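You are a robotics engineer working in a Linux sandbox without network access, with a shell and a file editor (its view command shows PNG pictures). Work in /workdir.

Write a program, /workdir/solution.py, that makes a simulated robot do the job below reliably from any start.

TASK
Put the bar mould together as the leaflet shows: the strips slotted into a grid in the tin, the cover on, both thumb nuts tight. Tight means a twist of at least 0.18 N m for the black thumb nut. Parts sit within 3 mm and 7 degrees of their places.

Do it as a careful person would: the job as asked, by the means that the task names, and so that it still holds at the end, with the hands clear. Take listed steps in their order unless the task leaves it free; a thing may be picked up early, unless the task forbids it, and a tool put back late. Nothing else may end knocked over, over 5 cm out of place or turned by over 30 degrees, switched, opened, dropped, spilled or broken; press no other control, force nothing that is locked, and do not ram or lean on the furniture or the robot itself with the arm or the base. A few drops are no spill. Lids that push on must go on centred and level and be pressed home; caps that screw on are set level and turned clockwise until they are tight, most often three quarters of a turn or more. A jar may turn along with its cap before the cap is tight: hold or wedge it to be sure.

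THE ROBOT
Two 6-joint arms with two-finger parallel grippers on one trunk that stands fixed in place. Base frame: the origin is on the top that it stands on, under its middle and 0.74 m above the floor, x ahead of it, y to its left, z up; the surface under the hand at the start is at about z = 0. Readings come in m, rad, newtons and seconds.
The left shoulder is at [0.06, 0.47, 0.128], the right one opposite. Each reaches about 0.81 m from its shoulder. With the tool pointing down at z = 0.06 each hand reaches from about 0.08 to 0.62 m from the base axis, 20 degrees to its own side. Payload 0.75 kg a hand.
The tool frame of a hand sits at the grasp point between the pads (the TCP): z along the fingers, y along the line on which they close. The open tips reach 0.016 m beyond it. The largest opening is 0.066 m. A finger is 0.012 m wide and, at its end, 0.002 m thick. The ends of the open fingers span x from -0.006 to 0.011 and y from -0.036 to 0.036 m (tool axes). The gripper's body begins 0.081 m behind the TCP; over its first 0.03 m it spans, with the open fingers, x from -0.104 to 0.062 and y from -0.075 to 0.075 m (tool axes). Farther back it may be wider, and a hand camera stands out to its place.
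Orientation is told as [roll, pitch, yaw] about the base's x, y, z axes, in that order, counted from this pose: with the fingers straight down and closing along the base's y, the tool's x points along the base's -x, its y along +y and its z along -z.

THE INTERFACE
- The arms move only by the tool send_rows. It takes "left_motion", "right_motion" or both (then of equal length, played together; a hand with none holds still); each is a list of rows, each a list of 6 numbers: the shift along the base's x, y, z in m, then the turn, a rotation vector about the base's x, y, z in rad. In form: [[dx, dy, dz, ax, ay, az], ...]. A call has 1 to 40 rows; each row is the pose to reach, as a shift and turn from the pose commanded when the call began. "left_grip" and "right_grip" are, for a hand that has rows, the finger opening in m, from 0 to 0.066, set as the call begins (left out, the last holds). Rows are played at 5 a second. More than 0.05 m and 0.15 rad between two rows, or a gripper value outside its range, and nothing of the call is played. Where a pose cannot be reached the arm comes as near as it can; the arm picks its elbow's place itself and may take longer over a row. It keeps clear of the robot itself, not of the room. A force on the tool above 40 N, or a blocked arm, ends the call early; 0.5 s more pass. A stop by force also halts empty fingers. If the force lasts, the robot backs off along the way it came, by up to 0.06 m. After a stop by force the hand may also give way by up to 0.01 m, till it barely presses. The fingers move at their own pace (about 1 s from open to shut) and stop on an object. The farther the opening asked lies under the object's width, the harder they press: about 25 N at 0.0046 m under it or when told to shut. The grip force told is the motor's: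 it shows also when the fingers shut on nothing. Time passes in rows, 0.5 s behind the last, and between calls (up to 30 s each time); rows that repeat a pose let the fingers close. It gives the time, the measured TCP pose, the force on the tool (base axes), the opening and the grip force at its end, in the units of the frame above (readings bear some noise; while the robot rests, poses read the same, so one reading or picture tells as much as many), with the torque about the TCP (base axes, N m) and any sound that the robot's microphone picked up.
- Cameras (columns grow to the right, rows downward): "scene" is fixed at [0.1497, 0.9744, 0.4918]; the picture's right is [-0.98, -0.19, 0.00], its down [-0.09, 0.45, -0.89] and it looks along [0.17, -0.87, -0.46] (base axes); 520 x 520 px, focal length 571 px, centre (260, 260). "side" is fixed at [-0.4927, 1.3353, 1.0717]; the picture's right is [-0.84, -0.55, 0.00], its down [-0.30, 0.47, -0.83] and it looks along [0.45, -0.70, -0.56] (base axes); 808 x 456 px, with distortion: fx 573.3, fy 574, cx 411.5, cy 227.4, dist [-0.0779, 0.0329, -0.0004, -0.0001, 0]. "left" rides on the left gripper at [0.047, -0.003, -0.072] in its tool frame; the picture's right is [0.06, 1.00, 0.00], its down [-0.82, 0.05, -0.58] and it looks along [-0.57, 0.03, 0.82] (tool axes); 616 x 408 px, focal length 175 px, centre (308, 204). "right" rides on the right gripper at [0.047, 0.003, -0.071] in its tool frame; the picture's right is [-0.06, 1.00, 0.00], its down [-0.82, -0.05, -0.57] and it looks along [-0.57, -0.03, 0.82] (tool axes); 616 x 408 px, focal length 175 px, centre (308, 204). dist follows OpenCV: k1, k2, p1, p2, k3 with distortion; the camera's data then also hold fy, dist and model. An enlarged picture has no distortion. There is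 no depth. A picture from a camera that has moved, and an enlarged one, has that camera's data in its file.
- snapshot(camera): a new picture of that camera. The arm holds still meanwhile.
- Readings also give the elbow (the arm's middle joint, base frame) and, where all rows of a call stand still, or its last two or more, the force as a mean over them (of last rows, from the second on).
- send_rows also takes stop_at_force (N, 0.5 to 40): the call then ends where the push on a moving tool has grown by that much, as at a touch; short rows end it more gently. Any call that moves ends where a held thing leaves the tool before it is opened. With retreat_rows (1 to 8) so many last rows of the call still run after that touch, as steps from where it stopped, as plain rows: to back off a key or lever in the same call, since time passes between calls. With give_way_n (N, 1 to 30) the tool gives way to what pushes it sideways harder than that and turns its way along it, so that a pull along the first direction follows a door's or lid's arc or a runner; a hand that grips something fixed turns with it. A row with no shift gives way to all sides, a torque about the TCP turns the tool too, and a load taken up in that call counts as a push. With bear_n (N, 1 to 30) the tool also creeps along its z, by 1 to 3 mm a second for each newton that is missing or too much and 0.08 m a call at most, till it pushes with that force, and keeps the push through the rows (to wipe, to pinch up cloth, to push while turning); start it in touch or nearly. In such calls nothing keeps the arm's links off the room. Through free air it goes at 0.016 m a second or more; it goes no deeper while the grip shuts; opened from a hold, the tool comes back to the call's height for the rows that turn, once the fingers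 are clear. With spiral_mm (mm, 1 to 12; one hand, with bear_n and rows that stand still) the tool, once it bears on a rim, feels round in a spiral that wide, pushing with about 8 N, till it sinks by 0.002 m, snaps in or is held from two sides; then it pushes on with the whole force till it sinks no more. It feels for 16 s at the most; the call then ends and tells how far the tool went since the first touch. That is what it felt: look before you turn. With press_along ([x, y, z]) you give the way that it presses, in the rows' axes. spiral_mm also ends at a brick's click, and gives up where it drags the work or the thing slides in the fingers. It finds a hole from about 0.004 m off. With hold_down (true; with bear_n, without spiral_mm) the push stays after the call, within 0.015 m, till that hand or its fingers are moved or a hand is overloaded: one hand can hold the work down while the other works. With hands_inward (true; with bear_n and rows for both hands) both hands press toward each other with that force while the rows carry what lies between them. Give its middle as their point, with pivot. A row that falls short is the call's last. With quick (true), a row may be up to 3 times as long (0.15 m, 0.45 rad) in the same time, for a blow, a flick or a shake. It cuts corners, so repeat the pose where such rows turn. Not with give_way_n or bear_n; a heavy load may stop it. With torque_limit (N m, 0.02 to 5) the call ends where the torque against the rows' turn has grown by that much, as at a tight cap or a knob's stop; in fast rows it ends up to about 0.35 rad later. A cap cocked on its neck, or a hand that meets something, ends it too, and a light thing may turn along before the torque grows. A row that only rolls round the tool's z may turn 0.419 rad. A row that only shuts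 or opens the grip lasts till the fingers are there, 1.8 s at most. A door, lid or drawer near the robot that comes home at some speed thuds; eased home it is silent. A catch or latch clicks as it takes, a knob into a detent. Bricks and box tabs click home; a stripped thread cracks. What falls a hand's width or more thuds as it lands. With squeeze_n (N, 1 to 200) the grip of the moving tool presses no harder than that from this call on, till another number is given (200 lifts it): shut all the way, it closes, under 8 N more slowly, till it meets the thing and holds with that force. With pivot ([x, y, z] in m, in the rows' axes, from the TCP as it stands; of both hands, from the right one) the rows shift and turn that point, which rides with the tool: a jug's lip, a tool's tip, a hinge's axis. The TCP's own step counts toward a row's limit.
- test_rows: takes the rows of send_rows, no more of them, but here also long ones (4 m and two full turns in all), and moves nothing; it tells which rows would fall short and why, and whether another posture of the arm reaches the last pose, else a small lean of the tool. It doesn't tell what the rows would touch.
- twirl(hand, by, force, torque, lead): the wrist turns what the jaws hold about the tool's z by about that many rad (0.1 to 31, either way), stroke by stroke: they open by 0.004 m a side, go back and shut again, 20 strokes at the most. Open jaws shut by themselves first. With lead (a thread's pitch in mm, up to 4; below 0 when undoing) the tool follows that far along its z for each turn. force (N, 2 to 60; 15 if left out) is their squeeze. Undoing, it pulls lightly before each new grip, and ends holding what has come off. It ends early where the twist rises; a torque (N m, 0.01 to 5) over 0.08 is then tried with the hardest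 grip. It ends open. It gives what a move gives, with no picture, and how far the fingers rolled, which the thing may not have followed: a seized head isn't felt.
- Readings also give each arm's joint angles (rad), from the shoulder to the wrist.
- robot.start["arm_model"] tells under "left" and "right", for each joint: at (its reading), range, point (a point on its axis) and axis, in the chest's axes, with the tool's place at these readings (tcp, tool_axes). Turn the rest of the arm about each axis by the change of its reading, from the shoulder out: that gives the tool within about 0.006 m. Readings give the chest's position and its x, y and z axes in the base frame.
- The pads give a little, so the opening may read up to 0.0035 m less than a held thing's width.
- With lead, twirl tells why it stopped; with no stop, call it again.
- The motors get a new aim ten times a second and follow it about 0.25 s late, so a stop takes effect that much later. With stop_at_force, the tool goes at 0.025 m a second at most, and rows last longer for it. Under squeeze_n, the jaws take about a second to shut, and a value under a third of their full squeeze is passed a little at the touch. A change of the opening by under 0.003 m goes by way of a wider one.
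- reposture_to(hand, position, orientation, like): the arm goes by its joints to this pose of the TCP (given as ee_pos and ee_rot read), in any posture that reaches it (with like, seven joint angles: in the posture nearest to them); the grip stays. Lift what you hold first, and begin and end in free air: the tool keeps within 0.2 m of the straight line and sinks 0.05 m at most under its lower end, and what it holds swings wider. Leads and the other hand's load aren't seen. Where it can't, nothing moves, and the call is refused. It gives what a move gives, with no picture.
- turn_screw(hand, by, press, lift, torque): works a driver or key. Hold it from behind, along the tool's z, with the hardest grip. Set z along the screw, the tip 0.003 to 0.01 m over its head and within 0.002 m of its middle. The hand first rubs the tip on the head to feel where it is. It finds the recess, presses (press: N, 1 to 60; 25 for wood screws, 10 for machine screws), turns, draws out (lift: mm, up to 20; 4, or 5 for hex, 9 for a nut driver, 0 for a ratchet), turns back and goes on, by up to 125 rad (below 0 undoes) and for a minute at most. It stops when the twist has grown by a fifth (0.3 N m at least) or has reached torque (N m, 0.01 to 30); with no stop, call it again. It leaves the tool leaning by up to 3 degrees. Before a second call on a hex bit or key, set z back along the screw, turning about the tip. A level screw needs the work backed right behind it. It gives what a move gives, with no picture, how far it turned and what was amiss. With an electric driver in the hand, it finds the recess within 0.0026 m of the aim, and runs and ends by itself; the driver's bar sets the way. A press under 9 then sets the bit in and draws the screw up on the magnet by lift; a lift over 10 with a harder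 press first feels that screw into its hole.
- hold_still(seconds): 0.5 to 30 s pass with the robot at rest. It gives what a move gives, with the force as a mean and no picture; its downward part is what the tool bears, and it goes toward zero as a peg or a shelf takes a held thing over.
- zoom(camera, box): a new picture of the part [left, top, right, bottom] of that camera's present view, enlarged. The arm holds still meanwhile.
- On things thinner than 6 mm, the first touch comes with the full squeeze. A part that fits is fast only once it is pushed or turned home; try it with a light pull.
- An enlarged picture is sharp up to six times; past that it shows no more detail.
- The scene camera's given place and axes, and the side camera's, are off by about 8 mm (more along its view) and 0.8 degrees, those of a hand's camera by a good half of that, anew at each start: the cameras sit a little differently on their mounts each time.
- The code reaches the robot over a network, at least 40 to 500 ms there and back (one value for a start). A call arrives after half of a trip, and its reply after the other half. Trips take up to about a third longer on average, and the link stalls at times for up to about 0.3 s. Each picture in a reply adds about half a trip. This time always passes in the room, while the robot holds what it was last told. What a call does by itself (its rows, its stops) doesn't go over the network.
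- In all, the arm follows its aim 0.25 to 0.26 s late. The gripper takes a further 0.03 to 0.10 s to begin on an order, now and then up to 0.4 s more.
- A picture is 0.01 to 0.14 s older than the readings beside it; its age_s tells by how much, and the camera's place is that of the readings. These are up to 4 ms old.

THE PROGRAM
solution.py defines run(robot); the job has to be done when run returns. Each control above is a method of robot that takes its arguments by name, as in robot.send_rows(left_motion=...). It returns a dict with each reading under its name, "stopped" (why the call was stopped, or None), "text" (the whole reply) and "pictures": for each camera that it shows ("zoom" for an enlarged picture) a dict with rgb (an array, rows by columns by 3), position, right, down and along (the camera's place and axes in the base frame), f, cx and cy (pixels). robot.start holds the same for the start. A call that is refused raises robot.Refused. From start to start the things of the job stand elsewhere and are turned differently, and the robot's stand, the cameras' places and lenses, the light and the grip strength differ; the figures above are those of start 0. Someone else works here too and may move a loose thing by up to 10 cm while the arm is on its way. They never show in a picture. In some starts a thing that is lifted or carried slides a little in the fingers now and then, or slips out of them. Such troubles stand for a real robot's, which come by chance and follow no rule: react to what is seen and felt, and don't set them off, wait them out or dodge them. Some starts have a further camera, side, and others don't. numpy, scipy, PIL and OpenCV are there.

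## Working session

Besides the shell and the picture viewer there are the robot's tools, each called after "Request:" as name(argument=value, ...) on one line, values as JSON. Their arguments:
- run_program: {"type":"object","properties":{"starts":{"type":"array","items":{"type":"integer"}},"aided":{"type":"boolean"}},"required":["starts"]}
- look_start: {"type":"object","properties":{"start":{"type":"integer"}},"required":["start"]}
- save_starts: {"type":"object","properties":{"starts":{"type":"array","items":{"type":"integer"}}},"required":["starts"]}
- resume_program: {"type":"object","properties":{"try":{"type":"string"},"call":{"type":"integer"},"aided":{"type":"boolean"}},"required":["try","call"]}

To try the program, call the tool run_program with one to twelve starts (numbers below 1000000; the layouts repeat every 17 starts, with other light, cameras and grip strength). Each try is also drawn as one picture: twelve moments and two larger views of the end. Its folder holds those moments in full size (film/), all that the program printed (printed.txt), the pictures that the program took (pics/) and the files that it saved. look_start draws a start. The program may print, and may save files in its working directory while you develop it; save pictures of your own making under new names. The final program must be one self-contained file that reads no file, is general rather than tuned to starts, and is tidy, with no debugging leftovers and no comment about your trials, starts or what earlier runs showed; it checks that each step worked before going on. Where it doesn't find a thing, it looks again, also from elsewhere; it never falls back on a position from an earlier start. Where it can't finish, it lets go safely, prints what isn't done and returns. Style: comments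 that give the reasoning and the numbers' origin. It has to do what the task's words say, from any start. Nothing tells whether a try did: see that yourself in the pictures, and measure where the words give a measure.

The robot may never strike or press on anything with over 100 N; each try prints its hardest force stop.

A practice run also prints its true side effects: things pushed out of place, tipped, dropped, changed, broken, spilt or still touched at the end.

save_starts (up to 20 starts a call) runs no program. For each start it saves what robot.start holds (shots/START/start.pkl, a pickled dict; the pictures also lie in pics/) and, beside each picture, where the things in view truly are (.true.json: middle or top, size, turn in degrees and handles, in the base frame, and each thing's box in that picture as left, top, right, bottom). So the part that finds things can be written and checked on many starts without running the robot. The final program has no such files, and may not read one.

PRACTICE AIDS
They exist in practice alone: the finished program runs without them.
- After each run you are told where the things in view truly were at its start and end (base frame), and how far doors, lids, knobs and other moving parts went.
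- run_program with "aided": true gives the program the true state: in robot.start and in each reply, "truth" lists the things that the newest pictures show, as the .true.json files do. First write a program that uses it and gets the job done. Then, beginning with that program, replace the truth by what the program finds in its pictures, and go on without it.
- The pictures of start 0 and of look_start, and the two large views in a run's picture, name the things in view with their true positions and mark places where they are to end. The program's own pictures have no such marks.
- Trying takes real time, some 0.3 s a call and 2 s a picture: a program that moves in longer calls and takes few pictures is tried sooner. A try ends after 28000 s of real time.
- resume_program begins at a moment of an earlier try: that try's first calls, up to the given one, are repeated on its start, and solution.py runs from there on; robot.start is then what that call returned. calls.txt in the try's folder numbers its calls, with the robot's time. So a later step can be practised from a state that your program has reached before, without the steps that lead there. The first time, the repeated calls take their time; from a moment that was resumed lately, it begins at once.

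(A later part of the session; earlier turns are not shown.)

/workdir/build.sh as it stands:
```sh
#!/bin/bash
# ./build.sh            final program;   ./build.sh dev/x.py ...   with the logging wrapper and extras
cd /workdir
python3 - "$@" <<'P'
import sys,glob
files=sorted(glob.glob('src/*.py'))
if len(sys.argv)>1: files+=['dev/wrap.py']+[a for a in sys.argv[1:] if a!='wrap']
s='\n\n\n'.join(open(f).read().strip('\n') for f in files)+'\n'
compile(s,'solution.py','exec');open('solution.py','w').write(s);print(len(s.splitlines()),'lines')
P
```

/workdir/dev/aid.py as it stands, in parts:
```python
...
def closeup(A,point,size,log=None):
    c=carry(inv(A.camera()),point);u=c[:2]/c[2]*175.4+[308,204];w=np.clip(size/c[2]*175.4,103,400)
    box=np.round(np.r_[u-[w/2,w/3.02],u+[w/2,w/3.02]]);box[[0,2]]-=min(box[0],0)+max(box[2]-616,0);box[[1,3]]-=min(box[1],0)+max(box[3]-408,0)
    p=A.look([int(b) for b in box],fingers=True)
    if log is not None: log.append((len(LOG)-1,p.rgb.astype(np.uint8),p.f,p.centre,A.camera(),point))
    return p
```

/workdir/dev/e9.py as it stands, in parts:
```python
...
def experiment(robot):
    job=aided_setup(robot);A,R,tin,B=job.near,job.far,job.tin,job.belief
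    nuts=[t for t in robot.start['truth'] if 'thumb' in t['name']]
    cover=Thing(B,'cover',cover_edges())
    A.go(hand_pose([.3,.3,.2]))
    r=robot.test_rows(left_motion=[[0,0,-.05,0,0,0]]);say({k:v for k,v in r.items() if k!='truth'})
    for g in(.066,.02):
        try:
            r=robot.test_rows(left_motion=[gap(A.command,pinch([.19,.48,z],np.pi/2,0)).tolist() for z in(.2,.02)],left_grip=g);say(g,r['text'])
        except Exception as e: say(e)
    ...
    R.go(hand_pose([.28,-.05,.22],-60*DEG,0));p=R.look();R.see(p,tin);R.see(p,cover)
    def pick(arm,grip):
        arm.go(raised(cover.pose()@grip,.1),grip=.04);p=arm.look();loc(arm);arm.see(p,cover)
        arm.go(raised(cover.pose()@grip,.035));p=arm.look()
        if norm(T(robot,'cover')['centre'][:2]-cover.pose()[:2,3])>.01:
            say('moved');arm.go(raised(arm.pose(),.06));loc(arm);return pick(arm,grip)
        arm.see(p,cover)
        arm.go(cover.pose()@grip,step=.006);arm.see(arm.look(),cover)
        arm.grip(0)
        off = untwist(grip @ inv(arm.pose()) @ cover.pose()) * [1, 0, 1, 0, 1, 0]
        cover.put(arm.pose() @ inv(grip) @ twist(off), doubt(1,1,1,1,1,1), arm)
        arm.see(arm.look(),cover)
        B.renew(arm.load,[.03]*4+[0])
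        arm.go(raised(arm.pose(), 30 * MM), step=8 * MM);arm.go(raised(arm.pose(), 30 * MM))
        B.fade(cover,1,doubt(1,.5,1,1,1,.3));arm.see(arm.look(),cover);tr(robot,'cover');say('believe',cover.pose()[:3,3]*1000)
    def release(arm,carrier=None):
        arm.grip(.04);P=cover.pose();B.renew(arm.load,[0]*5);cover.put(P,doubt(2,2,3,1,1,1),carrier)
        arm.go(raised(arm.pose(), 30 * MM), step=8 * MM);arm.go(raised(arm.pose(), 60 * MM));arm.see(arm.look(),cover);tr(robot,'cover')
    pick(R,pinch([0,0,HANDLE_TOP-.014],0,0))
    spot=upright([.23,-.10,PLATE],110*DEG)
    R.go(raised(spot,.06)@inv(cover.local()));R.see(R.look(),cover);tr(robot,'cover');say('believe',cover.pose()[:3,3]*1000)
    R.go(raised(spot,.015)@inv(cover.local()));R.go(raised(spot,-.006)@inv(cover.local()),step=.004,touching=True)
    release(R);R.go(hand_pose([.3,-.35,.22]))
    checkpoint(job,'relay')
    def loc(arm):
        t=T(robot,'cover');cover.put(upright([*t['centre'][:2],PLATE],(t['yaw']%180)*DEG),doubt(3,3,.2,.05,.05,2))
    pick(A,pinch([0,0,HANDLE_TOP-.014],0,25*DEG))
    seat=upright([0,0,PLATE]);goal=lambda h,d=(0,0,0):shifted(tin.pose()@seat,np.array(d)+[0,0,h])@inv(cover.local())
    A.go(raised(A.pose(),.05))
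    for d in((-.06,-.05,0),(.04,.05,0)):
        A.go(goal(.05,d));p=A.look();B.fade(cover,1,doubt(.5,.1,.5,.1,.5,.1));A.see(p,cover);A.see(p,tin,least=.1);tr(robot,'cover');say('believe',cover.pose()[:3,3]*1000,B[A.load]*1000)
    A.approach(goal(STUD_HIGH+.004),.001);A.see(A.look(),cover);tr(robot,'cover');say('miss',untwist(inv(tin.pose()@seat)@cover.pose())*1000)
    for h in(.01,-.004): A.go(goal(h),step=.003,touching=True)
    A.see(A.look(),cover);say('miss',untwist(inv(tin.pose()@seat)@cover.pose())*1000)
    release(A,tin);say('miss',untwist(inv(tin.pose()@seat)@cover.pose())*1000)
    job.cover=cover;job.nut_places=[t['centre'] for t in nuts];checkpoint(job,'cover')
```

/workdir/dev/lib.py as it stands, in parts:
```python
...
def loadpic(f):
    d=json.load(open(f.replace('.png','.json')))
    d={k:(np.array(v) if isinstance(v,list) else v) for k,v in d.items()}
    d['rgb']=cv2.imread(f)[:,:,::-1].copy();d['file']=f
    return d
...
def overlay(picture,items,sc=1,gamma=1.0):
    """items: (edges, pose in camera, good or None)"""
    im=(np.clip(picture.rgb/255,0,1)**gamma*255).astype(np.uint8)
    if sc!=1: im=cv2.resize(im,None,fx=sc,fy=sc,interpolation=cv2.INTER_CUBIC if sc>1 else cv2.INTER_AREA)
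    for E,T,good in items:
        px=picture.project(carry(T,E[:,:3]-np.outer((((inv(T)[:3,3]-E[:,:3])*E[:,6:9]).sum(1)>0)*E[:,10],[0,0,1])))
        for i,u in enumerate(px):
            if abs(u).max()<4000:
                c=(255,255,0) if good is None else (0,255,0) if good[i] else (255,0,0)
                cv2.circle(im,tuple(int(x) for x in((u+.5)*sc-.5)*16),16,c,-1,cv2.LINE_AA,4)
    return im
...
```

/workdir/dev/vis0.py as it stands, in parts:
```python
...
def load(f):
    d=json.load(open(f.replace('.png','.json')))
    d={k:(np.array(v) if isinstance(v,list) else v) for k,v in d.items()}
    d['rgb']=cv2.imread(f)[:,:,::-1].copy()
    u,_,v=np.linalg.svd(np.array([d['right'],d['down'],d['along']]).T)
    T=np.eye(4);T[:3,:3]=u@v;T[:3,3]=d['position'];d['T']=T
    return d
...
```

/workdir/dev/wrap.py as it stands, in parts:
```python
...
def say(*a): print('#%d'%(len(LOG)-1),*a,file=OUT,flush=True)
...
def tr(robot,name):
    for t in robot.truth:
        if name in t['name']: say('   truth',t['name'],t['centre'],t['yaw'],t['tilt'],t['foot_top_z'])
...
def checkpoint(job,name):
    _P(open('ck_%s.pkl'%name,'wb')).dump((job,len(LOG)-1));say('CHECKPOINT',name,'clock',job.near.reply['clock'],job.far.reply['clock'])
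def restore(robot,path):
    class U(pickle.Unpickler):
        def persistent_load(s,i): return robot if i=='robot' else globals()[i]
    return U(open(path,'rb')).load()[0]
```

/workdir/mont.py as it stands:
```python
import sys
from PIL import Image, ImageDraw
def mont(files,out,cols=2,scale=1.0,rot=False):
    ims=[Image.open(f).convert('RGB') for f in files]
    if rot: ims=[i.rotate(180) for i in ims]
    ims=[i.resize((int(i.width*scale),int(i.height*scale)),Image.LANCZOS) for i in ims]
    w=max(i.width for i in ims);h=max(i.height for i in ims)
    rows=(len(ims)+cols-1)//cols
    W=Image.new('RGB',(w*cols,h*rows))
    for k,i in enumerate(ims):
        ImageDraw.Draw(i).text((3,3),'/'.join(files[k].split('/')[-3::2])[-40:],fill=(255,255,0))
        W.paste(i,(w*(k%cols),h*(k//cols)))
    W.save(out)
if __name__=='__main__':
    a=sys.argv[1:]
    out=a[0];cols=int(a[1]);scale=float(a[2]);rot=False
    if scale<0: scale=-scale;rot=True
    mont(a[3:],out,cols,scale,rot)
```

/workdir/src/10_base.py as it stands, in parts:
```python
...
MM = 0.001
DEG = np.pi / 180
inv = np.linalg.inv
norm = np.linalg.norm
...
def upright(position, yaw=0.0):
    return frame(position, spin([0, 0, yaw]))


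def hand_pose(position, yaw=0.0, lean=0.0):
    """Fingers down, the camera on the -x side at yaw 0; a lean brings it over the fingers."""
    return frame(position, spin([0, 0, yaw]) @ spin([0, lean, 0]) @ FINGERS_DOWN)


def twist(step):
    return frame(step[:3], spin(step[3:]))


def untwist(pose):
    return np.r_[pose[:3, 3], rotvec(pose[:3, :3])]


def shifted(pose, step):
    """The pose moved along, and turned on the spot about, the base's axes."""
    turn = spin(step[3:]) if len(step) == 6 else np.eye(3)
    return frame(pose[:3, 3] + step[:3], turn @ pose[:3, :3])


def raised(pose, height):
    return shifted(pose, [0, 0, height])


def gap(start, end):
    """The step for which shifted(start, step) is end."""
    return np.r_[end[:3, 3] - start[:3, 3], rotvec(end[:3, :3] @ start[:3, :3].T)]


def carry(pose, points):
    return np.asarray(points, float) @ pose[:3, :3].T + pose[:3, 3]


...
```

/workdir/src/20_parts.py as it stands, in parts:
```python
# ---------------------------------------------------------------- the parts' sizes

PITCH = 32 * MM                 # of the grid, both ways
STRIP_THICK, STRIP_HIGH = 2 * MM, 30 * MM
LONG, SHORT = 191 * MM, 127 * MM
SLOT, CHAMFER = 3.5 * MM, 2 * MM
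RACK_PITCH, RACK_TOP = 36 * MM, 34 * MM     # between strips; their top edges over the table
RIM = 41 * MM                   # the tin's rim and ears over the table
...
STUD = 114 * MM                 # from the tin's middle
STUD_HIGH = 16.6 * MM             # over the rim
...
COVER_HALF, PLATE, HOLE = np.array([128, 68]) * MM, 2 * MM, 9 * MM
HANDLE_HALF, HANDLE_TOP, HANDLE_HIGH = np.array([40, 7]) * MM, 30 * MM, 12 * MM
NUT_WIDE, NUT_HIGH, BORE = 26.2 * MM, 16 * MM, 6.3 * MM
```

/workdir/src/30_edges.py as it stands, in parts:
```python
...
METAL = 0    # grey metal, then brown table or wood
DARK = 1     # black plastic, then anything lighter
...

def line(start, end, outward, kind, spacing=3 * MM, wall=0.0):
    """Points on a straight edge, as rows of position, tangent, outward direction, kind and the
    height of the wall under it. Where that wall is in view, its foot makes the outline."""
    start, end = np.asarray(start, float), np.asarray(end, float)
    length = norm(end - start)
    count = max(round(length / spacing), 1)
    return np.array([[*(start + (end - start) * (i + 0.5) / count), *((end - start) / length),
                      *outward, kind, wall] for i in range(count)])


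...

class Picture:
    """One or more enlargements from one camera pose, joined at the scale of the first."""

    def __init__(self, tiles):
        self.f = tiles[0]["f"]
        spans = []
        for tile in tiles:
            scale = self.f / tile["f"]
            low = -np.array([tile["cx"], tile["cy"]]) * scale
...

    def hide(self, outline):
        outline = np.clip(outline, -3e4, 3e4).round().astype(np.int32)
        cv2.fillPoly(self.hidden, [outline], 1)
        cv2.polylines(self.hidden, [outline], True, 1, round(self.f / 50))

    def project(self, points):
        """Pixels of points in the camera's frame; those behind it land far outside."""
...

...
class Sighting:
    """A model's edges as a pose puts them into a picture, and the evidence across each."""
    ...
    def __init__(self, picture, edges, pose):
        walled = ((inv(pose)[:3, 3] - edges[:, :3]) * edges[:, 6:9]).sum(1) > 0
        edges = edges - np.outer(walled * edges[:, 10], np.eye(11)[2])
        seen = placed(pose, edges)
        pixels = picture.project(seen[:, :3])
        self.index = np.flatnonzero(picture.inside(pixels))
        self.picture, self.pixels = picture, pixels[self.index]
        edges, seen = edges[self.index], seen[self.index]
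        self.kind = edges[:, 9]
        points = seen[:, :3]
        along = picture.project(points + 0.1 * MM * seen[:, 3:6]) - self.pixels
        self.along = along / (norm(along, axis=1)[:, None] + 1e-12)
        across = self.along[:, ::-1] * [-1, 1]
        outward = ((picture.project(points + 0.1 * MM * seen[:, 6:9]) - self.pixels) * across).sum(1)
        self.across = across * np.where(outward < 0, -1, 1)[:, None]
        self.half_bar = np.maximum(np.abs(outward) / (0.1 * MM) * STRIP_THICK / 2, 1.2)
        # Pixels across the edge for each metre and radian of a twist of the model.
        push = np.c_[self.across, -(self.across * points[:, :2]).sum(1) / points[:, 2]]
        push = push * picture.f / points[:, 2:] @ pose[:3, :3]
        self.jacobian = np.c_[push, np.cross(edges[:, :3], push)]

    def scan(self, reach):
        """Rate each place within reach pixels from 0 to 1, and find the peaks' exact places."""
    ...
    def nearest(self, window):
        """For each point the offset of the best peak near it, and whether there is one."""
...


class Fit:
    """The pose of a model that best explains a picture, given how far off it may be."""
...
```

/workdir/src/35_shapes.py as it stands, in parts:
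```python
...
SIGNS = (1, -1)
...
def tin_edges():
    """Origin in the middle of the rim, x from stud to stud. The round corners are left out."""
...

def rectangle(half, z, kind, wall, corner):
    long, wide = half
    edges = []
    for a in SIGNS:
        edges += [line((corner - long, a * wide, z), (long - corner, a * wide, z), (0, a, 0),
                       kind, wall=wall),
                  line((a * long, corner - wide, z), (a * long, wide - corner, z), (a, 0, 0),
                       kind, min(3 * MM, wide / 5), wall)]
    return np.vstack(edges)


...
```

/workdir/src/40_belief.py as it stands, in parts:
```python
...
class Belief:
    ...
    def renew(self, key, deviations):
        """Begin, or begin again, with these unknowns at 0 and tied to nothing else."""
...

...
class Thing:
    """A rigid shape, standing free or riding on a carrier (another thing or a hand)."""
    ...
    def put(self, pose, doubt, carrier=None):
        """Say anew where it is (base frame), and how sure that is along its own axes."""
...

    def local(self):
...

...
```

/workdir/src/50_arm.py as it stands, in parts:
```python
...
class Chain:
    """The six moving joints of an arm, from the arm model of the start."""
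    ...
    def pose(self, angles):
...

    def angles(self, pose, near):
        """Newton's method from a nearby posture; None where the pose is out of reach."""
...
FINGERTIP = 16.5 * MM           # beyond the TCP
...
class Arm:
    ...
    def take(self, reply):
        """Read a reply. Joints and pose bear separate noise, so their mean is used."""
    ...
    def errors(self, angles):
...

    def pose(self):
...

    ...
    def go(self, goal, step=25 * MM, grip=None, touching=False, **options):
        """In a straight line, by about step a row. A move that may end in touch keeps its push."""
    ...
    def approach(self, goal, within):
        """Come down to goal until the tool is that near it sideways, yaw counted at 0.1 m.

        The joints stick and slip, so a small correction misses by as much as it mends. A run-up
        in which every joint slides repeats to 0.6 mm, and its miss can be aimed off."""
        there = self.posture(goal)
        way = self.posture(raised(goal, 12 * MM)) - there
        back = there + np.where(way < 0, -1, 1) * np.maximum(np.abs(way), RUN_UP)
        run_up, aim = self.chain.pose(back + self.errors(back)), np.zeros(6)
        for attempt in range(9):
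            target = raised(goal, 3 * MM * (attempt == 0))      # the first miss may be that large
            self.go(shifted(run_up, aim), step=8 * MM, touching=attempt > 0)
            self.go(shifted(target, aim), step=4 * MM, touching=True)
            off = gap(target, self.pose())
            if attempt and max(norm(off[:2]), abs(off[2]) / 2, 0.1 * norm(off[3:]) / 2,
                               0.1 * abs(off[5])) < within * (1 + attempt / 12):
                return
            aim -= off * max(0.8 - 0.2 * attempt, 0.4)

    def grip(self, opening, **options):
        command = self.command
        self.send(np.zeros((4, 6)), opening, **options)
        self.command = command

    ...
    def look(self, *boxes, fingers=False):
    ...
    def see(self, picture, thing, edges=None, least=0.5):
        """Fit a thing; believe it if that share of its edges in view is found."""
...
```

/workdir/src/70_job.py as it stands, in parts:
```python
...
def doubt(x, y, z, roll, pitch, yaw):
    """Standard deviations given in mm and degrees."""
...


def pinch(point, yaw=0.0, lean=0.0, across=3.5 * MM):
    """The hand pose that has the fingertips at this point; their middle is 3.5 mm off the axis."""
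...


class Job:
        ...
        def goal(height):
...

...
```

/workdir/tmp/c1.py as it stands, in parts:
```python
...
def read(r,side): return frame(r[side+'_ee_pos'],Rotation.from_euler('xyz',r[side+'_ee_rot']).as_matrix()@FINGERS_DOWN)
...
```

```bash
cd /workdir; cut -c1-260 runs/013_start2/trace.txt | sed -n '18,75p'; cat > tmp/r1.py <<'E'
import sys; sys.path.insert(0,'dev')
from lib import *
L=pickle.load(open('runs/013_start2/log.pkl','rb'));st=L[0][2]
c=Chain(st,'left');print(c.range)
for lean in (0,15,25,35):
  out=[]
  for z in (.03,.08,.13,.2,.25):
    q=c.zero;best=0
    for r in np.arange(.4,.8,.005):
        a=-1.25;P=np.array([.06+r*np.cos(a),.47+r*np.sin(a),z]);q=c.angles(hand_pose(P,a+np.pi,lean*DEG),q if r>.4 else np.array([a,0,1.7,0,1.5,a+np.pi]))
        if q is None or np.any(q<c.range[:,0]) or np.any(q>c.range[:,1]): break
        best=r;ql=q
    out.append(best)
  print(lean,np.array(out),ql)
E
python3 tmp/r1.py
```

```text
#10 see l strip 8 OK 42/42 cr 2/2 tw [-0.08  1.44  0.79 -2.3   0.1  -0.54] st [-0.05  1.    0.11 -0.   -0.08 -0.34]
#11 go l [300. 300. 200.] off [-1.79  0.2  -0.47 -2.47  2.72 -0.09] F [-5.5, 4.1, -2.7] w 0.0661
#12 TEXT test_rows every row is in reach
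#12 {'stopped': None, 'text': 'every row is in reach', 'every row is in reach': '', 'pictures': {}}
#13 TEXT test_rows left hand would fall short: row 2 (row 2: the arm would meet the robot's body; short by 0.065 m and 0.0 rad; no clear posture reaches the last pose from here)
#13 0.066 left hand would fall short: row 2 (row 2: the arm would meet the robot's body; short by 0.065 m and 0.0 rad; no clear posture reaches the last pose from here)
#14 TEXT test_rows left hand would fall short: row 2 (row 2: the arm would meet the robot's body; short by 0.065 m and 0.0 rad; no clear posture reaches the last pose from here)
#14 0.02 left hand would fall short: row 2 (row 2: the arm would meet the robot's body; short by 0.065 m and 0.0 rad; no clear posture reaches the last pose from here)
#15 go r [ 280. -100.  220.] off [-0.65 -0.8  -0.22 10.2  -2.45  4.91] F [-4.7, -7.8, -3.3] w 0.0658
#16 see r cover OK 261/273  tw [ -8.32  -3.06   0.93   5.01  33.86 -43.41] st [ 0.12  0.06  0.   -0.    0.02 -9.63]
#17 go r [280. -50. 220.] off [-0.46  1.49 -0.21  0.49  0.55 -9.04] F [-4.8, -11.0, -5.0] w 0.0658
#18 see r tin OK 91/94  tw [ -1.9   -5.05   0.5   -4.27   0.52 -23.62] st [-0.01  0.03  0.   -0.    0.01 -0.17]
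#18 see r cover OK 267/283  tw [-0.77 -0.48 -0.28 -4.07 -7.61 -2.07] st [ 0.11 -0.07 -0.02  0.07  0.01 12.1 ]
#19 go r [ 311.61 -135.1   134.48] off [-1.48  2.15 -2.82 -3.75 -2.13  3.38] F [6.9, 8.7, 0.4] w 0.0398
#20 see r cover OK 175/207  tw [ 1.2   0.54 -0.14  3.42  0.44 11.79] st [ 1.17  0.23 -0.01  0.1   0.01 12.05]
#21 go r [ 312.67 -134.81   69.49] off [ -1.06   1.77   1.77   5.39 -10.92   6.54] F [0.5, 0.7, 4.4] w 0.0398
#22 see r cover OK 147/180  tw [-0.24  1.    0.3   4.61 -0.1   2.31] st [ 0.86  0.17 -0.05  0.4   0.14 13.37]
#23 go r [ 312.36 -134.87   34.45] off [ 2.23 -1.48 -0.93 -0.18 -1.29 -2.26] F [0.6, 1.0, 3.6] w 0.0398
#24 see r cover OK 91/124  tw [-0.3   0.09 -0.36 -0.21  2.64  1.04] st [ 0.84  0.23 -0.04  0.52  0.23 13.67]
#25 grip r 0 w 0.0158 33.1
#26 see r cover OK 83/112  tw [-0.47 -0.47 -0.31 -0.93  2.86  0.66] st [-0.45 -0.46 -0.29 -0.89  2.69  0.65]
#27 go r [ 314.49 -136.65   61.14] off [ 0.82 -0.48 -6.89 -7.03 13.72 -2.01] F [0.8, 1.8, -8.8] w 0.0158
#28 go r [ 315.31 -137.13   84.25] off [ 1.66  2.28  2.66  6.43 -3.57  0.93] F [0.7, 0.9, -7.8] w 0.0158
#29 see r cover OK 84/112  tw [ 0.02  0.03 -0.    1.14 -2.27 -0.67] st [-0.43 -0.43 -0.3   0.25  0.44  0.02]
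#29    truth bar mould cover [0.31, -0.135, 0.072] -1.0 0 [0.054, 0.089]
#29 believe [ 310.68 -135.23   57.5 ]
#30 go r [227.54 -94.52  91.45] off [ 1.92 -2.33  2.25 -5.57 21.06 -6.25] F [0.1, 1.3, -8.0] w 0.0158
#31 see r cover OK 84/111  tw [ 0.02  0.02  0.01 -1.47 -1.49 -0.04] st [-0.42 -0.42 -0.28 -0.55 -0.5  -0.02]
#31    truth bar mould cover [0.231, -0.103, 0.078] 109.0 1 [0.06, 0.096]
#31 believe [ 230.95 -101.75   64.19]
#32 go r [227.57 -94.5   46.43] off [ 1.03  2.18  4.26  4.41 -1.05  6.96] F [0.9, 0.0, 1.3] w 0.0158
#33 go r [227.57 -94.5   25.43] off [-0.73  1.28  6.24 12.5  -4.94  7.63] F [-0.2, -2.2, 18.0] w 0.0158
#34 grip r 0.04 w 0.0394 0.0
#35 go r [226.33 -94.31  54.93] off [ 0.8   0.29 -2.17 -2.23  0.58 -1.8 ] F [-0.2, 0.8, -6.2] w 0.0394
#36 go r [227.14 -94.02 112.75] off [-2.01  2.7   4.25  6.61 -6.43  4.12] F [0.6, 2.1, -4.8] w 0.0394
#37 see r cover OK 166/198  tw [ 0.52 -1.78  6.78  4.54  0.41 -3.49] st [ 0.38 -1.44  6.56  4.83  0.51 -3.48]
#37    truth bar mould cover [0.229, -0.1, 0.016] 110.0 0 [0.0, 0.032]
#38 go r [ 300. -350.  220.] off [  1.03   0.7    5.06  -1.23 -13.35  -1.2 ] F [1.7, 0.8, -3.3] w 0.0394
#38 CHECKPOINT relay clock 28.3 76.9
#38 Traceback (most recent call last):
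  File "solution.py", line 844, in run
    try: (globals().get('experiment') or _run)(robot)
         ~~~~~~~~~~~~~~~~~~~~~~~~~~~~~~~~~~~~~^^^^^^^
  File "solution.py", line 926, in experiment
    pick(A,pinch([0,0,HANDLE_TOP-.014],0,25*DEG))
    ~~~~^^^^^^^^^^^^^^^^^^^^^^^^^^^^^^^^^^^^^^^^^
  File "solution.py", line 902, in pick
    arm.go(raised(cover.pose()@grip,.1),grip=.04);p=arm.look();loc(arm);arm.see(p,cover)
    ~~~~~~^^^^^^^^^^^^^^^^^^^^^^^^^^^^^^^^^^^^^^^
  File "solution.py", line 832, in _go2
    r=_go(s,goal,*a,**k);say('go',s.side[0],goal[:3,3]*1000,'off',gap(goal,s.pose())*1000,'F',s.reply[s.side+'_force'],'w',s.opening);return r
  File "solution.py", line 620, in go
    raise Trouble(f"the {self.side} arm does not reach {goal[:3, 3].round(3)}")
<run_path>.Trouble: the left arm does not reach [ 0.23 -0.09  0.13]

[[-3.0543  3.0543]
 [-1.8151  1.2217]
 [ 0.0349  3.1067]
 [-3.0543  3.0543]
 [-1.8326  2.1991]
 [-3.0543  3.0543]]Traceback (most recent call last):
  File "/workdir/tmp/r1.py", line 14, in <module>
    print(lean,np.array(out),ql)
                             ^^
NameError: name 'ql' is not defined. Did you mean: 'q'?
```

```bash
cd /workdir; cat > tmp/r1.py <<'E'
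import sys; sys.path.insert(0,'dev')
from lib import *
L=pickle.load(open('runs/013_start2/log.pkl','rb'));st=L[0][2]
c=Chain(st,'left');print(c.points,c.axes,c.zero,c.tool)
for lean in (0,15,25,35):
  out=[]
  for z in (.03,.08,.13,.2,.25):
    q=c.zero;best=0
    for r in np.arange(.4,.8,.005):
        a=-1.25;P=np.array([.06+r*np.cos(a),.47+r*np.sin(a),z]);q=c.angles(hand_pose(P,a,-lean*DEG),q if r>.4 else np.array([-a,0,1.7,0,1.5,0]))
        if q is None or np.any(q<c.range[:,0]) or np.any(q>c.range[:,1]): break
        best=r;ql=q
    out.append(best)
  print(lean,np.array(out),ql)
E
python3 tmp/r1.py
```

```text
[[0.0601 0.47   0.08  ]
 [0.0601 0.47   0.128 ]
 [0.0401 0.4765 0.4332]
 [0.2224 0.4173 0.4902]
 [0.3136 0.3877 0.5187]
 [0.3124 0.3881 0.414 ]] [[ 0.      0.     -1.    ]
 [ 0.3088  0.9511  0.    ]
 [ 0.3088  0.9511  0.    ]
 [-0.9116  0.2959 -0.2852]
 [ 0.3087  0.9512  0.0002]
 [ 0.0114 -0.0039  0.9999]] [ 0.3138 -0.2648  1.5464 -0.0002  1.872   0.3142] [[-0.9999 -0.001  -0.0106  0.3114]
 [-0.0011  1.      0.0039  0.3885]
 [ 0.0106  0.0039 -0.9999  0.319 ]
 [ 0.      0.      0.      1.    ]]
0 [0.595 0.585 0.57  0.54  0.51 ] [ 1.2501  0.7154  0.3911  0.      2.0359 -0.0005]
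15 [0.65  0.635 0.625 0.595 0.565] [ 1.2501  0.7156  0.4158 -0.      1.7492 -0.0006]
25 [0.68  0.675 0.66  0.63  0.605] [ 1.2501  0.741   0.4113 -0.0001  1.5538 -0.0006]
35 [0.715 0.705 0.695 0.67  0.645] [ 1.2501  0.7756  0.4085 -0.0001  1.3475 -0.0005]
```

```bash
cd /workdir; P=runs/013_start2; python3 mont.py tmp/a.png 2 1 $P/ov0018.jpg $P/ov0022.jpg $P/ov0024.jpg $P/ov0031.jpg
```

```text
(no output)
```

View /workdir/tmp/a.png

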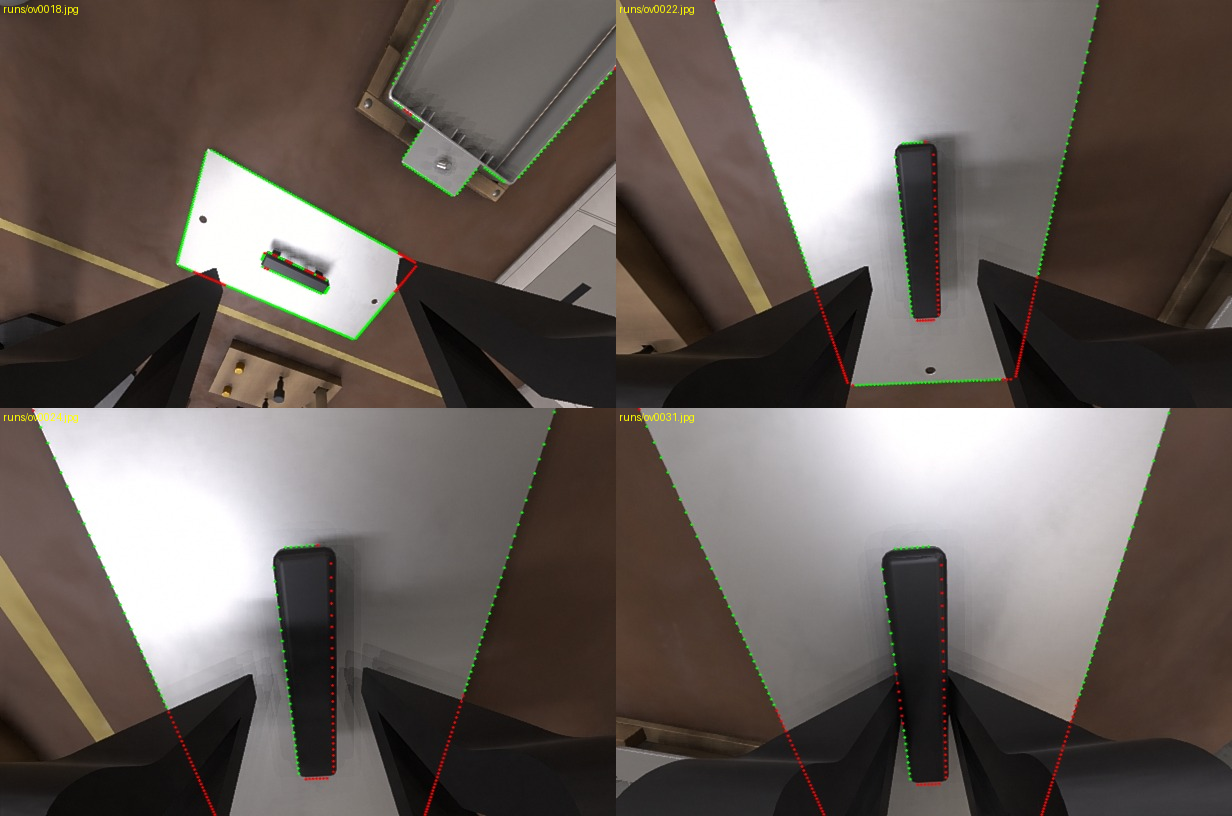

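```bash
cd /workdir; python3 - <<'E'
p='src/30_edges.py';s=open(p).read()
a=s.index('def line(');b=s.index('class Picture')
s=s[:a]+'''def line(start, end, outward, kind, spacing=3 * MM, wall=0.0, bend=0.0):
    """Points on a straight edge, as rows of position, tangent, outward direction, kind, the
    height of the wall under the edge and the radius to which it is rounded."""
    start, end = np.asarray(start, float), np.asarray(end, float)
    length = norm(end - start)
    count = max(round(length / spacing), 1)
    return np.array([[*(start + (end - start) * (i + 0.5) / count), *((end - start) / length),
                      *outward, kind, wall, bend] for i in range(count)])


def circle(height, radius, kind, count, wall=0.0):
    angles = np.arange(count) * 2 * np.pi / count
    return np.array([[radius * c, radius * s, height, -s, c, 0, c, s, 0, kind, wall, 0]
                     for c, s in zip(np.cos(angles), np.sin(angles))])


def outline(edges, eye):
    """The edges' points as seen from there: where a wall is in view, its foot is the outline."""
    points, tangent, outward = edges[:, :3].copy(), edges[:, 3:6], edges[:, 6:9]
    points[:, 2] -= edges[:, 10] * (((eye - points) * outward).sum(1) > edges[:, 11])
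    graze = np.cross(tangent, eye - points)
    graze *= (np.sign((graze * outward).sum(1)) / norm(graze, axis=1))[:, None]
    return np.c_[points + graze * edges[:, 11:], edges[:, 3:]]


def placed(pose, edges):
    axes = pose[:3, :3].T
    return np.c_[carry(pose, edges[:, :3]), edges[:, 3:6] @ axes, edges[:, 6:9] @ axes, edges[:, 9:]]


'''+s[b:]
s=s.replace('''        walled = ((inv(pose)[:3, 3] - edges[:, :3]) * edges[:, 6:9]).sum(1) > 0
        edges = edges - np.outer(walled * edges[:, 10], np.eye(11)[2])
''','''        edges = outline(edges, inv(pose)[:3, 3])
''')
s=s.replace('''    def hide(self, outline):
        outline = np.clip(outline, -3e4, 3e4).round().astype(np.int32)
        cv2.fillPoly(self.hidden, [outline], 1)
        cv2.polylines(self.hidden, [outline], True, 1, round(self.f / 50))''','''    def hide(self, corners):
        corners = np.clip(corners, -3e4, 3e4).round().astype(np.int32)
        cv2.fillPoly(self.hidden, [corners], 1)
        cv2.polylines(self.hidden, [corners], True, 1, round(self.f / 50))''')
open(p,'w').write(s)
p='src/35_shapes.py';s=open(p).read()
a=s.index('def rectangle(')
s=s[:a]+'''def box_edges(half, top, high, kind, bend=0.0):
    long, wide = half - bend
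    edges = []
    for a in SIGNS:
        for start, end, outward in (((-long + MM, a * wide), (long - MM, a * wide), (0, a, 0)),
                                    ((a * long, MM - wide), (a * long, wide - MM), (a, 0, 0))):
            spacing = min(3 * MM, norm(np.subtract(start, end)) / 8)
            edges.append(line((*start, top - bend), (*end, top - bend), outward, kind, spacing,
                              high - 2 * bend, bend))
    return np.vstack(edges)


def cover_edges():
    """Origin in the middle of the plate's top face, x from hole to hole."""
    return np.vstack([box_edges(COVER_HALF, 0, PLATE, METAL),
                      box_edges(HANDLE_HALF, HANDLE_TOP, HANDLE_HIGH, DARK, HANDLE_BEND)])


def nut_edges():
    """Origin in the middle of the underside. The ten lobes, 0.5 mm proud, average out."""
    shoulder = NUT_HIGH - 1.5 * MM
    return np.vstack([circle(shoulder, NUT_WIDE / 2, DARK, 40, shoulder),
                      circle(NUT_HIGH, BORE / 2, DARK, 12)])
'''
open(p,'w').write(s)
p='src/20_parts.py';s=open(p).read()
s=s.replace("HANDLE_HALF, HANDLE_TOP, HANDLE_HIGH = np.array([40, 7]) * MM, 30 * MM, 12 * MM","HANDLE_HALF, HANDLE_TOP = np.array([40, 8]) * MM, 30 * MM\nHANDLE_HIGH, HANDLE_BEND = 12 * MM, 2.5 * MM")
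open(p,'w').write(s)
import re
for p in('dev/wrap.py','dev/lib.py'):
    s=open(p).read()
    s=s.replace("E[:,:3]-np.outer((((inv(T)[:3,3]-E[:,:3])*E[:,6:9]).sum(1)>0)*E[:,10],[0,0,1])","outline(E,inv(T)[:3,3])[:,:3]")
    open(p,'w').write(s)
E
cat > tmp/s4.py <<'E'
import sys; sys.path.insert(0,'dev')
from lib import *
from scipy.optimize import least_squares
S=pickle.load(open('runs/011_start2/shots.pkl','rb'))
E=box_edges(COVER_HALF,0,PLATE,METAL);obs=[]
for s,n,c,yaw in zip(S[6:],(314,317,320,323),([.308,-.135],[.243,-.129],[.243,-.129],[.243,-.129]),(-1,0,0,0)):
    p=Picture([loadpic('runs/011_start2/pics/%d_zoom.png'%n)])
    T=inv(s[4])@upright([*c,.002],yaw*DEG)
    f=Fit(p,E,T,np.diag(doubt(10,10,10,3,3,3)**2));f=Fit(p,E,f.pose,np.diag(doubt(2,2,2,1,1,1)**2));obs.append((p,f.pose))
x=np.array([40,8,30,12,2.5])
def H(x):
    long,wide=(x[:2]-x[4])*MM;e=[]
    for a in SIGNS:
        e+=[line((-.02,a*wide,(x[2]-x[4])*MM),(.02,a*wide,(x[2]-x[4])*MM),(0,a,0),DARK,.004,(x[3]-2*x[4])*MM,x[4]*MM),line((a*long,-.004,(x[2]-x[4])*MM),(a*long,.004,(x[2]-x[4])*MM),(a,0,0),DARK,.001,(x[3]-2*x[4])*MM,x[4]*MM)]
    return np.vstack(e)
for it in range(3):
    D=[]
    for p,T in obs:
        s=Sighting(p,H(x),T);s.scan(6);o,f=s.nearest(2.5);D.append((s.index[f],(s.pixels+s.across*o[:,None])[f],s.across[f]))
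    def res(x): return np.concatenate([((p.project(carry(T,outline(H(x),inv(T)[:3,3])[i,:3]))-u)*a).sum(1) for (p,T),(i,u,a) in zip(obs,D)])
    r=least_squares(res,x,loss='soft_l1',f_scale=.5);x=r.x;print(x,np.std(r.fun),len(r.fun))
E
python3 tmp/s4.py
```

```text
[40.0052  7.9809 31.379  17.2466  6.1277] 0.426734922609347 138
[40.0102  7.9813 31.4263 17.3458  6.2042] 0.4242504332301173 139
[40.0105  7.9816 31.424  17.3425  6.202 ] 0.4236719885174923 139
```

```bash
cd /workdir; sed -i 's/def res(x): return np.concatenate(\[/def res(x): return np.concatenate([[(x[2]-30)*100]]+[/' tmp/s4.py; python3 tmp/s4.py
```

```text
[39.8461  7.8921 30.0001 14.3925  3.8407] 0.4502434490535431 139
[39.8443  7.8878 30.0001 14.3908  3.8373] 0.45310380632431063 140
[39.844   7.8877 30.0001 14.3905  3.8369] 0.4531002183061387 140
```

```bash
cd /workdir; sed -i 's/HANDLE_HIGH, HANDLE_BEND = 12 \* MM, 2.5 \* MM/HANDLE_HIGH, HANDLE_BEND = 14 * MM, 3.5 * MM/' src/20_parts.py
tail -3 runs/013_start2/calls.txt | cut -c1-150
python3 - <<'E'
s=open('dev/e9.py').read()
a=s.index("    job=aided_setup");b=s.index("    def pick(");c=s.index("    pick(R,");d=s.index("    checkpoint(job,'relay')\n")+len("    checkpoint(job,'relay')\n")
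s=s[:a]+'''    job=restore(robot,'/workdir/runs/013_start2/ck_relay.pkl');A,R,tin,B=job.near,job.far,job.tin,job.belief
    A.take(robot.start);R.take(robot.start);tin.edges=tin_edges()
    nuts=[dict(centre=[.251,.202,.008]),dict(centre=[.191,.079,.008])]
    cover=Thing(B,'cover',cover_edges());cover.put(upright([.229,-.1,PLATE],-70*DEG),doubt(3,3,.2,.05,.05,2))
'''+s[b:c]+s[d:]
s=s.replace("(t['yaw']%180)*DEG","(t['yaw']%180-180)*DEG").replace("pinch([0,0,HANDLE_TOP-.014],0,25*DEG)","pinch([0,0,HANDLE_TOP-.016],0,-10*DEG)").replace("seat=upright([0,0,PLATE])","seat=upright([0,0,PLATE],np.pi)").replace("((-.06,-.05,0),(.04,.05,0))","((-.06,.05,0),(.04,-.05,0))")
open('dev/e10.py','w').write(s)
E
./build.sh dev/aid.py dev/e10.py
```

```text
36 70.8 s send_rows
37 71.1 s zoom
38 76.9 s send_rows
928 lines
```

Request:
resume_program(try="013_start2", call=38, aided=true)

```text
start 2: the program ran to its end; ended at 127 s after 32 calls; force stops 0; side effects: none; picture: runs/014_start2/film.png
truly, at the start (base frame, m): long slotted strip middle [0.241, 0.4, 0.019], turned -90.0 degrees; long slotted strip middle [0.277, 0.4, 0.019], turned -90.0 degrees; long slotted strip middle [0.313, 0.4, 0.019], turned -90.0 degrees; short slotted strip middle [0.349, 0.4, 0.019], turned -90.0 degrees; short slotted strip middle [0.385, 0.4, 0.019], turned -90.0 degrees; short slotted strip middle [0.421, 0.4, 0.019], turned -90.0 degrees; short slotted strip middle [0.457, 0.4, 0.019], turned -90.0 degrees; short slotted strip middle [0.493, 0.4, 0.019], turned -90.0 degrees; bar mould cover middle [0.308, -0.135, 0.016], turned -1.0 degrees; black thumb nut middle [0.251, 0.202, 0.008], turned -87.0 degrees; black thumb nut middle [0.191, 0.079, 0.008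], turned 57.0 degrees; thin guide pillar middle [0.437, -0.37, 0.054], turned -90.0 degrees; dark punch middle [0.367, -0.37, 0.032], turned -90.0 degrees; thick guide pillar middle [0.437, -0.31, 0.054], turned -90.0 degrees; brass stop pin middle [0.302, -0.37, 0.019], turned -90.0 degrees; dark punch middle [0.367, -0.31, 0.032], turned -90.0 degrees
truly, at the end (base frame, m): long slotted strip middle [0.241, 0.4, 0.019], turned -90.0 degrees; long slotted strip middle [0.277, 0.4, 0.019], turned -90.0 degrees; long slotted strip middle [0.313, 0.4, 0.019], turned -90.0 degrees; short slotted strip middle [0.349, 0.4, 0.019], turned -90.0 degrees; short slotted strip middle [0.385, 0.4, 0.019], turned -90.0 degrees; short slotted strip middle [0.421, 0.4, 0.019], turned -90.0 degrees; short slotted strip middle [0.457, 0.4, 0.019], turned -90.0 degrees; short slotted strip middle [0.493, 0.4, 0.019], turned -90.0 degrees; bar mould cover middle [0.37, 0.135, 0.066], turned 90.0 degrees; black thumb nut middle [0.251, 0.202, 0.008], turned -87.0 degrees; black thumb nut middle [0.191, 0.079, 0.008], turned 57.0 degrees; bar mould tin middle [0.368, 0.134, 0.032], turned -90.0 degrees; dark punch middle [0.367, -0.37, 0.032], turned -90.0 degrees; dark punch middle [0.367, -0.31, 0.032], turned -90.0 degrees; brass stop pin middle [0.302, -0.37, 0.019], turned -90.0 degrees; brass stop pin middle [0.302, -0.31, 0.019], turned -90.0 degrees
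calls 33 real 44
```

```bash
cd /workdir; cut -c1-200 runs/014_start2/trace.txt; P=runs/014_start2; ls $P/ov*
```

```text
#1 go l [ 229.2  -100.55  132.86] off [-3.6   4.19  1.73 -0.96  3.01 -0.6 ] F [-6.0, 18.1, -4.6] w 0.04
#2 see l cover OK 207/207  tw [ 0.49 -0.46  1.81 -3.77 -6.68  1.05] st [-0.5   0.1   0.01 -0.23 -0.25  0.24]
#3 go l [ 230.13 -102.04   67.87] off [ -2.56  -1.47  -1.39  -2.06   0.55 -10.14] F [0.3, -3.3, 3.5] w 0.04
#4 see l cover OK 178/178  tw [ 0.16 -0.63  0.01 -1.25 -0.27 -1.33] st [-0.46  0.06  0.   -0.42 -0.29 -0.84]
#5 go l [ 230.1  -102.09   32.86] off [ 1.37 -0.92 -0.13  1.02  0.92  1.96] F [0.5, -1.8, 4.5] w 0.04
#6 see l cover OK 163/163  tw [ 0.01 -0.28  0.14 -1.19  0.75 -1.71] st [-0.42  0.07  0.   -0.55 -0.27 -1.63]
#7 grip l 0 w 0.0154 33.3
#8 see l cover OK 117/117  tw [ 0.15 -0.05 -0.23  1.02 -0.29 -6.26] st [ 0.14 -0.05 -0.22  1.04 -0.27 -6.15]
#9 go l [ 231.8  -103.47   61.72] off [  0.36   4.06 -16.24  27.05  12.5    0.78] F [-1.7, 2.3, -7.3] w 0.0154
#10 go l [232.15 -99.41  75.48] off [ 1.26 -1.35 -2.93  0.39  0.31  1.71] F [-0.3, -0.9, -7.3] w 0.0154
#11 see l cover OK 114/119  tw [-0.24  0.03  0.05  2.03 -5.62  2.09] st [-0.09 -0.03 -0.16  3.02 -5.87 -4.2 ]
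#11    truth bar mould cover [0.231, -0.099, 0.057] 110.0 1 [0.038, 0.076]
#11 believe [231.77 -97.5   42.87]
#12 go l [ 233.17 -100.77  122.63] off [  0.36  -2.62  13.08 -22.49  -2.42   1.31] F [-5.6, 15.5, -5.5] w 0.0154
#13 go l [307.44 181.92 123.02] off [ 3.31 -1.58 -2.03  3.48  3.42  1.59] F [7.9, -7.7, -2.4] w 0.0154
#14 see l cover OK 91/119  tw [0.02 0.04 0.05 1.17 1.09 2.4 ] st [-0.07 -0.   -0.12  3.75 -4.82 -2.54]
#14 see l tin OK 35/118  tw [ 0.51  0.05  0.46 -0.69  0.66  0.93] st [-0.16  0.11  0.01  0.    0.03  0.24]
#14    truth bar mould cover [0.31, 0.182, 0.105] 90.0 1 [0.087, 0.122]
#14 believe [310.56 182.86  90.8 ] [-5.14  4.05  0.24  0.06  0.  ]
#15 go l [407.44  82.02 122.99] off [-1.46  2.76 -0.03 -3.18  0.14  2.07] F [-9.2, 9.3, -4.6] w 0.0154
#16 see l cover OK 64/120  tw [ 0.46  0.04 -0.38 -0.77 -2.28 -1.52] st [ 0.33  0.02 -0.42  3.31 -6.57 -3.51]
#16 see l tin OK 36/94  tw [ 0.13 -0.34 -0.57  0.39  0.26 -1.09] st [-0.14  0.08  0.   -0.    0.08  0.11]
#16    truth bar mould cover [0.405, 0.087, 0.109] 90.0 0 [0.093, 0.125]
#16 believe [405.45  87.05  93.34] [-2.22  1.94  0.19 -0.42  0.  ]
#17 go l [365.55 131.07 105.47] off [ 0.36 -1.04 -4.45  6.82  9.75 -2.92] F [9.5, -9.8, -2.4] w 0.0154
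#18 go l [367.43 132.39  96.87] off [ 2.56  0.9   0.58 -2.7  -5.37 -1.23] F [9.4, -9.7, -3.4] w 0.0154
#19 go l [363.51 130.35 105.01] off [ 1.39  1.21  1.24 -5.55 -3.99  5.15] F [2.8, -2.0, -7.7] w 0.0154
#20 go l [365.38 131.67  93.4 ] off [  1.27   0.49   5.38  -5.69 -17.46  -0.89] F [0.4, 0.6, 1.7] w 0.0154
#21 go l [363.97 130.49 102.06] off [ 1.7   2.22  2.57 -4.12 -7.95  5.24] F [-5.5, 5.9, -5.3] w 0.0154
#22 go l [365.85 131.8   90.46] off [ 1.32  0.63  6.02 -8.81 -9.95  3.5 ] F [-0.2, -1.2, 1.4] w 0.0154
#23 go l [364.08 130.47 101.02] off [ 0.11  1.19 -0.19  3.63 -2.2   0.49] F [-3.7, 4.4, -6.3] w 0.0154
#24 go l [365.95 131.78  89.42] off [  0.64   1.16   5.44  -4.56 -10.29  -0.97] F [0.5, -0.4, 2.2] w 0.0154
#25 see l cover OK 116/120  tw [-0.24 -0.05  0.21 -0.6   2.19  1.66] st [ 0.16 -0.01 -0.23  2.87 -4.58 -2.52]
#25    truth bar mould cover [0.366, 0.135, 0.08] 90.0 0 [0.063, 0.096]
#25 miss [-0.84 -1.02 21.72 -1.4   3.29 -0.88]
#26 go l [367.44 132.28  83.09] off [ 0.55  1.31  5.79 -5.47 -9.83  0.79] F [0.5, -1.2, 2.5] w 0.0154
#27 go l [367.44 132.28  69.09] off [  1.6    0.65  12.81 -19.58 -20.35   0.17] F [-3.0, 3.6, 12.4] w 0.0154
#28 see l cover NO 47/119  tw [ 1.49  0.04  0.51 -3.9   0.99 -1.71] st [ 0.16 -0.01 -0.23  2.87 -4.58 -2.52]
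#28 miss [ -0.07   2.13   8.7   19.78 -19.48   0.37]
#29 grip l 0.04 w 0.0393 0.0
#30 go l [369.1  133.02 112.22] off [  1.1    0.17   3.58  -4.69 -10.36   1.01] F [0.6, -0.6, -5.9] w 0.0393
#31 go l [370.2  133.19 175.81] off [ 0.13  0.35  5.99 -4.47 -2.88 -0.93] F [0.8, -0.7, -5.3] w 0.0393
#32 see l cover OK 202/202  tw [  1.16  -0.08  -0.39 -19.94 -46.61   6.74] st [  0.89  -0.08  -0.39 -19.28 -44.92   6.45]
#32    truth bar mould cover [0.37, 0.135, 0.066] 90.0 4 [0.042, 0.091]
#32 miss [  0.84   2.28   8.45   1.   -64.57   5.97]
#32 CHECKPOINT cover clock 126.9 75.8
runs/014_start2/ov0002.jpg
runs/014_start2/ov0004.jpg
runs/014_start2/ov0006.jpg
runs/014_start2/ov0008.jpg
runs/014_start2/ov0011.jpg
runs/014_start2/ov0014.jpg
runs/014_start2/ov0016.jpg
runs/014_start2/ov0025.jpg
runs/014_start2/ov0028.jpg
runs/014_start2/ov0032.jpg
```

```bash
cd /workdir; python3 - <<'E'
p='src/50_arm.py';s=open(p).read()
a=s.index("        run_up, aim =");b=s.index("    def grip(")
s=s[:a]+'''        run_up = self.chain.pose(back + self.errors(back))
        for attempt in range(9):
            target = raised(goal, 3 * MM * (attempt == 0))      # the first miss may be that large
            self.go(run_up, step=8 * MM, touching=attempt > 0)
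            self.go(target, step=4 * MM, touching=True)
            off = gap(target, self.pose())
            if attempt and max(norm(off[:2]), abs(off[2]) / 2, 0.1 * norm(off[3:]) / 2,
                               0.1 * abs(off[5])) < within * (1 + attempt / 12):
                return
            self.command = shifted(self.command, off * max(0.8 - 0.2 * attempt, 0.4))

'''+s[b:]
open(p,'w').write(s)
s=open('dev/e10.py').read()
s=s.replace("B.renew(arm.load,[.03]*4+[0])","B.renew(arm.load,[.015]*4+[0])").replace("for h in(.01,-.004)","for h in(.011,-.004)").replace("goal(STUD_HIGH+.004),.001","goal(STUD_HIGH+.003),.0008")
s+='''    nut_test(robot,job)
def nut_test(robot,job):
    A,R,tin,B,cover=job.near,job.far,job.tin,job.belief,job.cover;shots=[]
    for sg in(1,-1):
        P=carry(tin.pose(),[sg*STUD,0,0])
        for yaw,lean,off in((0,0,(.02,0,.08)),(0,-20,(.0,0,.07)),(0,20,(0,0,.06))):
            A.go(hand_pose(P+off,yaw*DEG,lean*DEG));A.see(A.look(),cover);closeup(A,P+[0,0,.008],.05,shots);shots[-1]+=(tin.pose(),)
    pickle.dump(shots,open('shots.pkl','wb'))
    nut=Thing(B,'nut',nut_edges());nut.put(upright([*job.nut_places[0][:2],0]),doubt(3,3,.3,.05,.05,.1))
    grip=hand_pose([0,0,.004+FINGERTIP])
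    A.go(raised(A.pose(),.05))
    A.go(raised(nut.pose()@grip,.1),grip=.044);A.see(A.look(),nut,least=.3)
    A.go(raised(nut.pose()@grip,.035));A.see(A.look(),nut,least=.3)
    A.go(raised(nut.pose()@grip,.012),step=.006);A.go(nut.pose()@grip,step=.004);A.see(A.look(),nut,least=.3)
    A.grip(0)
    off = untwist(grip @ inv(A.pose()) @ nut.pose()) * [1, 0, 1, 0, 1, 0]
    nut.put(A.pose() @ inv(grip) @ twist(off), doubt(1,1,1,.5,1,.1), A)
    A.go(raised(A.pose(), 30 * MM), step=8 * MM);A.go(raised(A.pose(), 70 * MM));A.see(A.look(),nut,least=.3);say('in hand',nut.local()[:3,3]*1000)
    seat=upright([STUD,0,PLATE],-np.pi/2);goal=lambda h:raised(tin.pose()@seat,h)@inv(nut.local())
    A.go(goal(.05));p=A.look();A.see(p,cover,least=.3);A.see(p,nut,least=.3);say('in hand',nut.local()[:3,3]*1000)
    A.approach(goal(STUD_HIGH-PLATE+.003),.0006)
    say('miss',untwist(inv(tin.pose()@seat)@nut.pose())*1000);tr(robot,'thumb');tr(robot,'tin')
    closeup(A,nut.pose()[:3,3],.05,shots)
    job.nut=nut;checkpoint(job,'nut')
    A.go(goal(STUD_HIGH-PLATE-.005),step=.002,touching=True);say('miss',untwist(inv(tin.pose()@seat)@nut.pose())*1000);tr(robot,'thumb')
    closeup(A,nut.pose()[:3,3],.05,shots);tr(robot,'thumb')
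    for k in range(5):
        r=robot.twirl(hand='left',by=20,force=15,torque=.3,lead=1);A.take(r);say(r['stopped'],A.opening,A.reply['left_force'],A.reply['left_torque'],'hand',untwist(inv(tin.pose()@seat)@A.pose())[:3]*1000,A.angles)
        closeup(A,carry(tin.pose()@seat,[0,0,.015]),.05,shots);tr(robot,'thumb')
        if r['stopped']: break
    pickle.dump(shots,open('shots.pkl','wb'))
'''
open('dev/e10.py','w').write(s)
E
./build.sh dev/aid.py dev/e10.py
```

```text
959 lines
```

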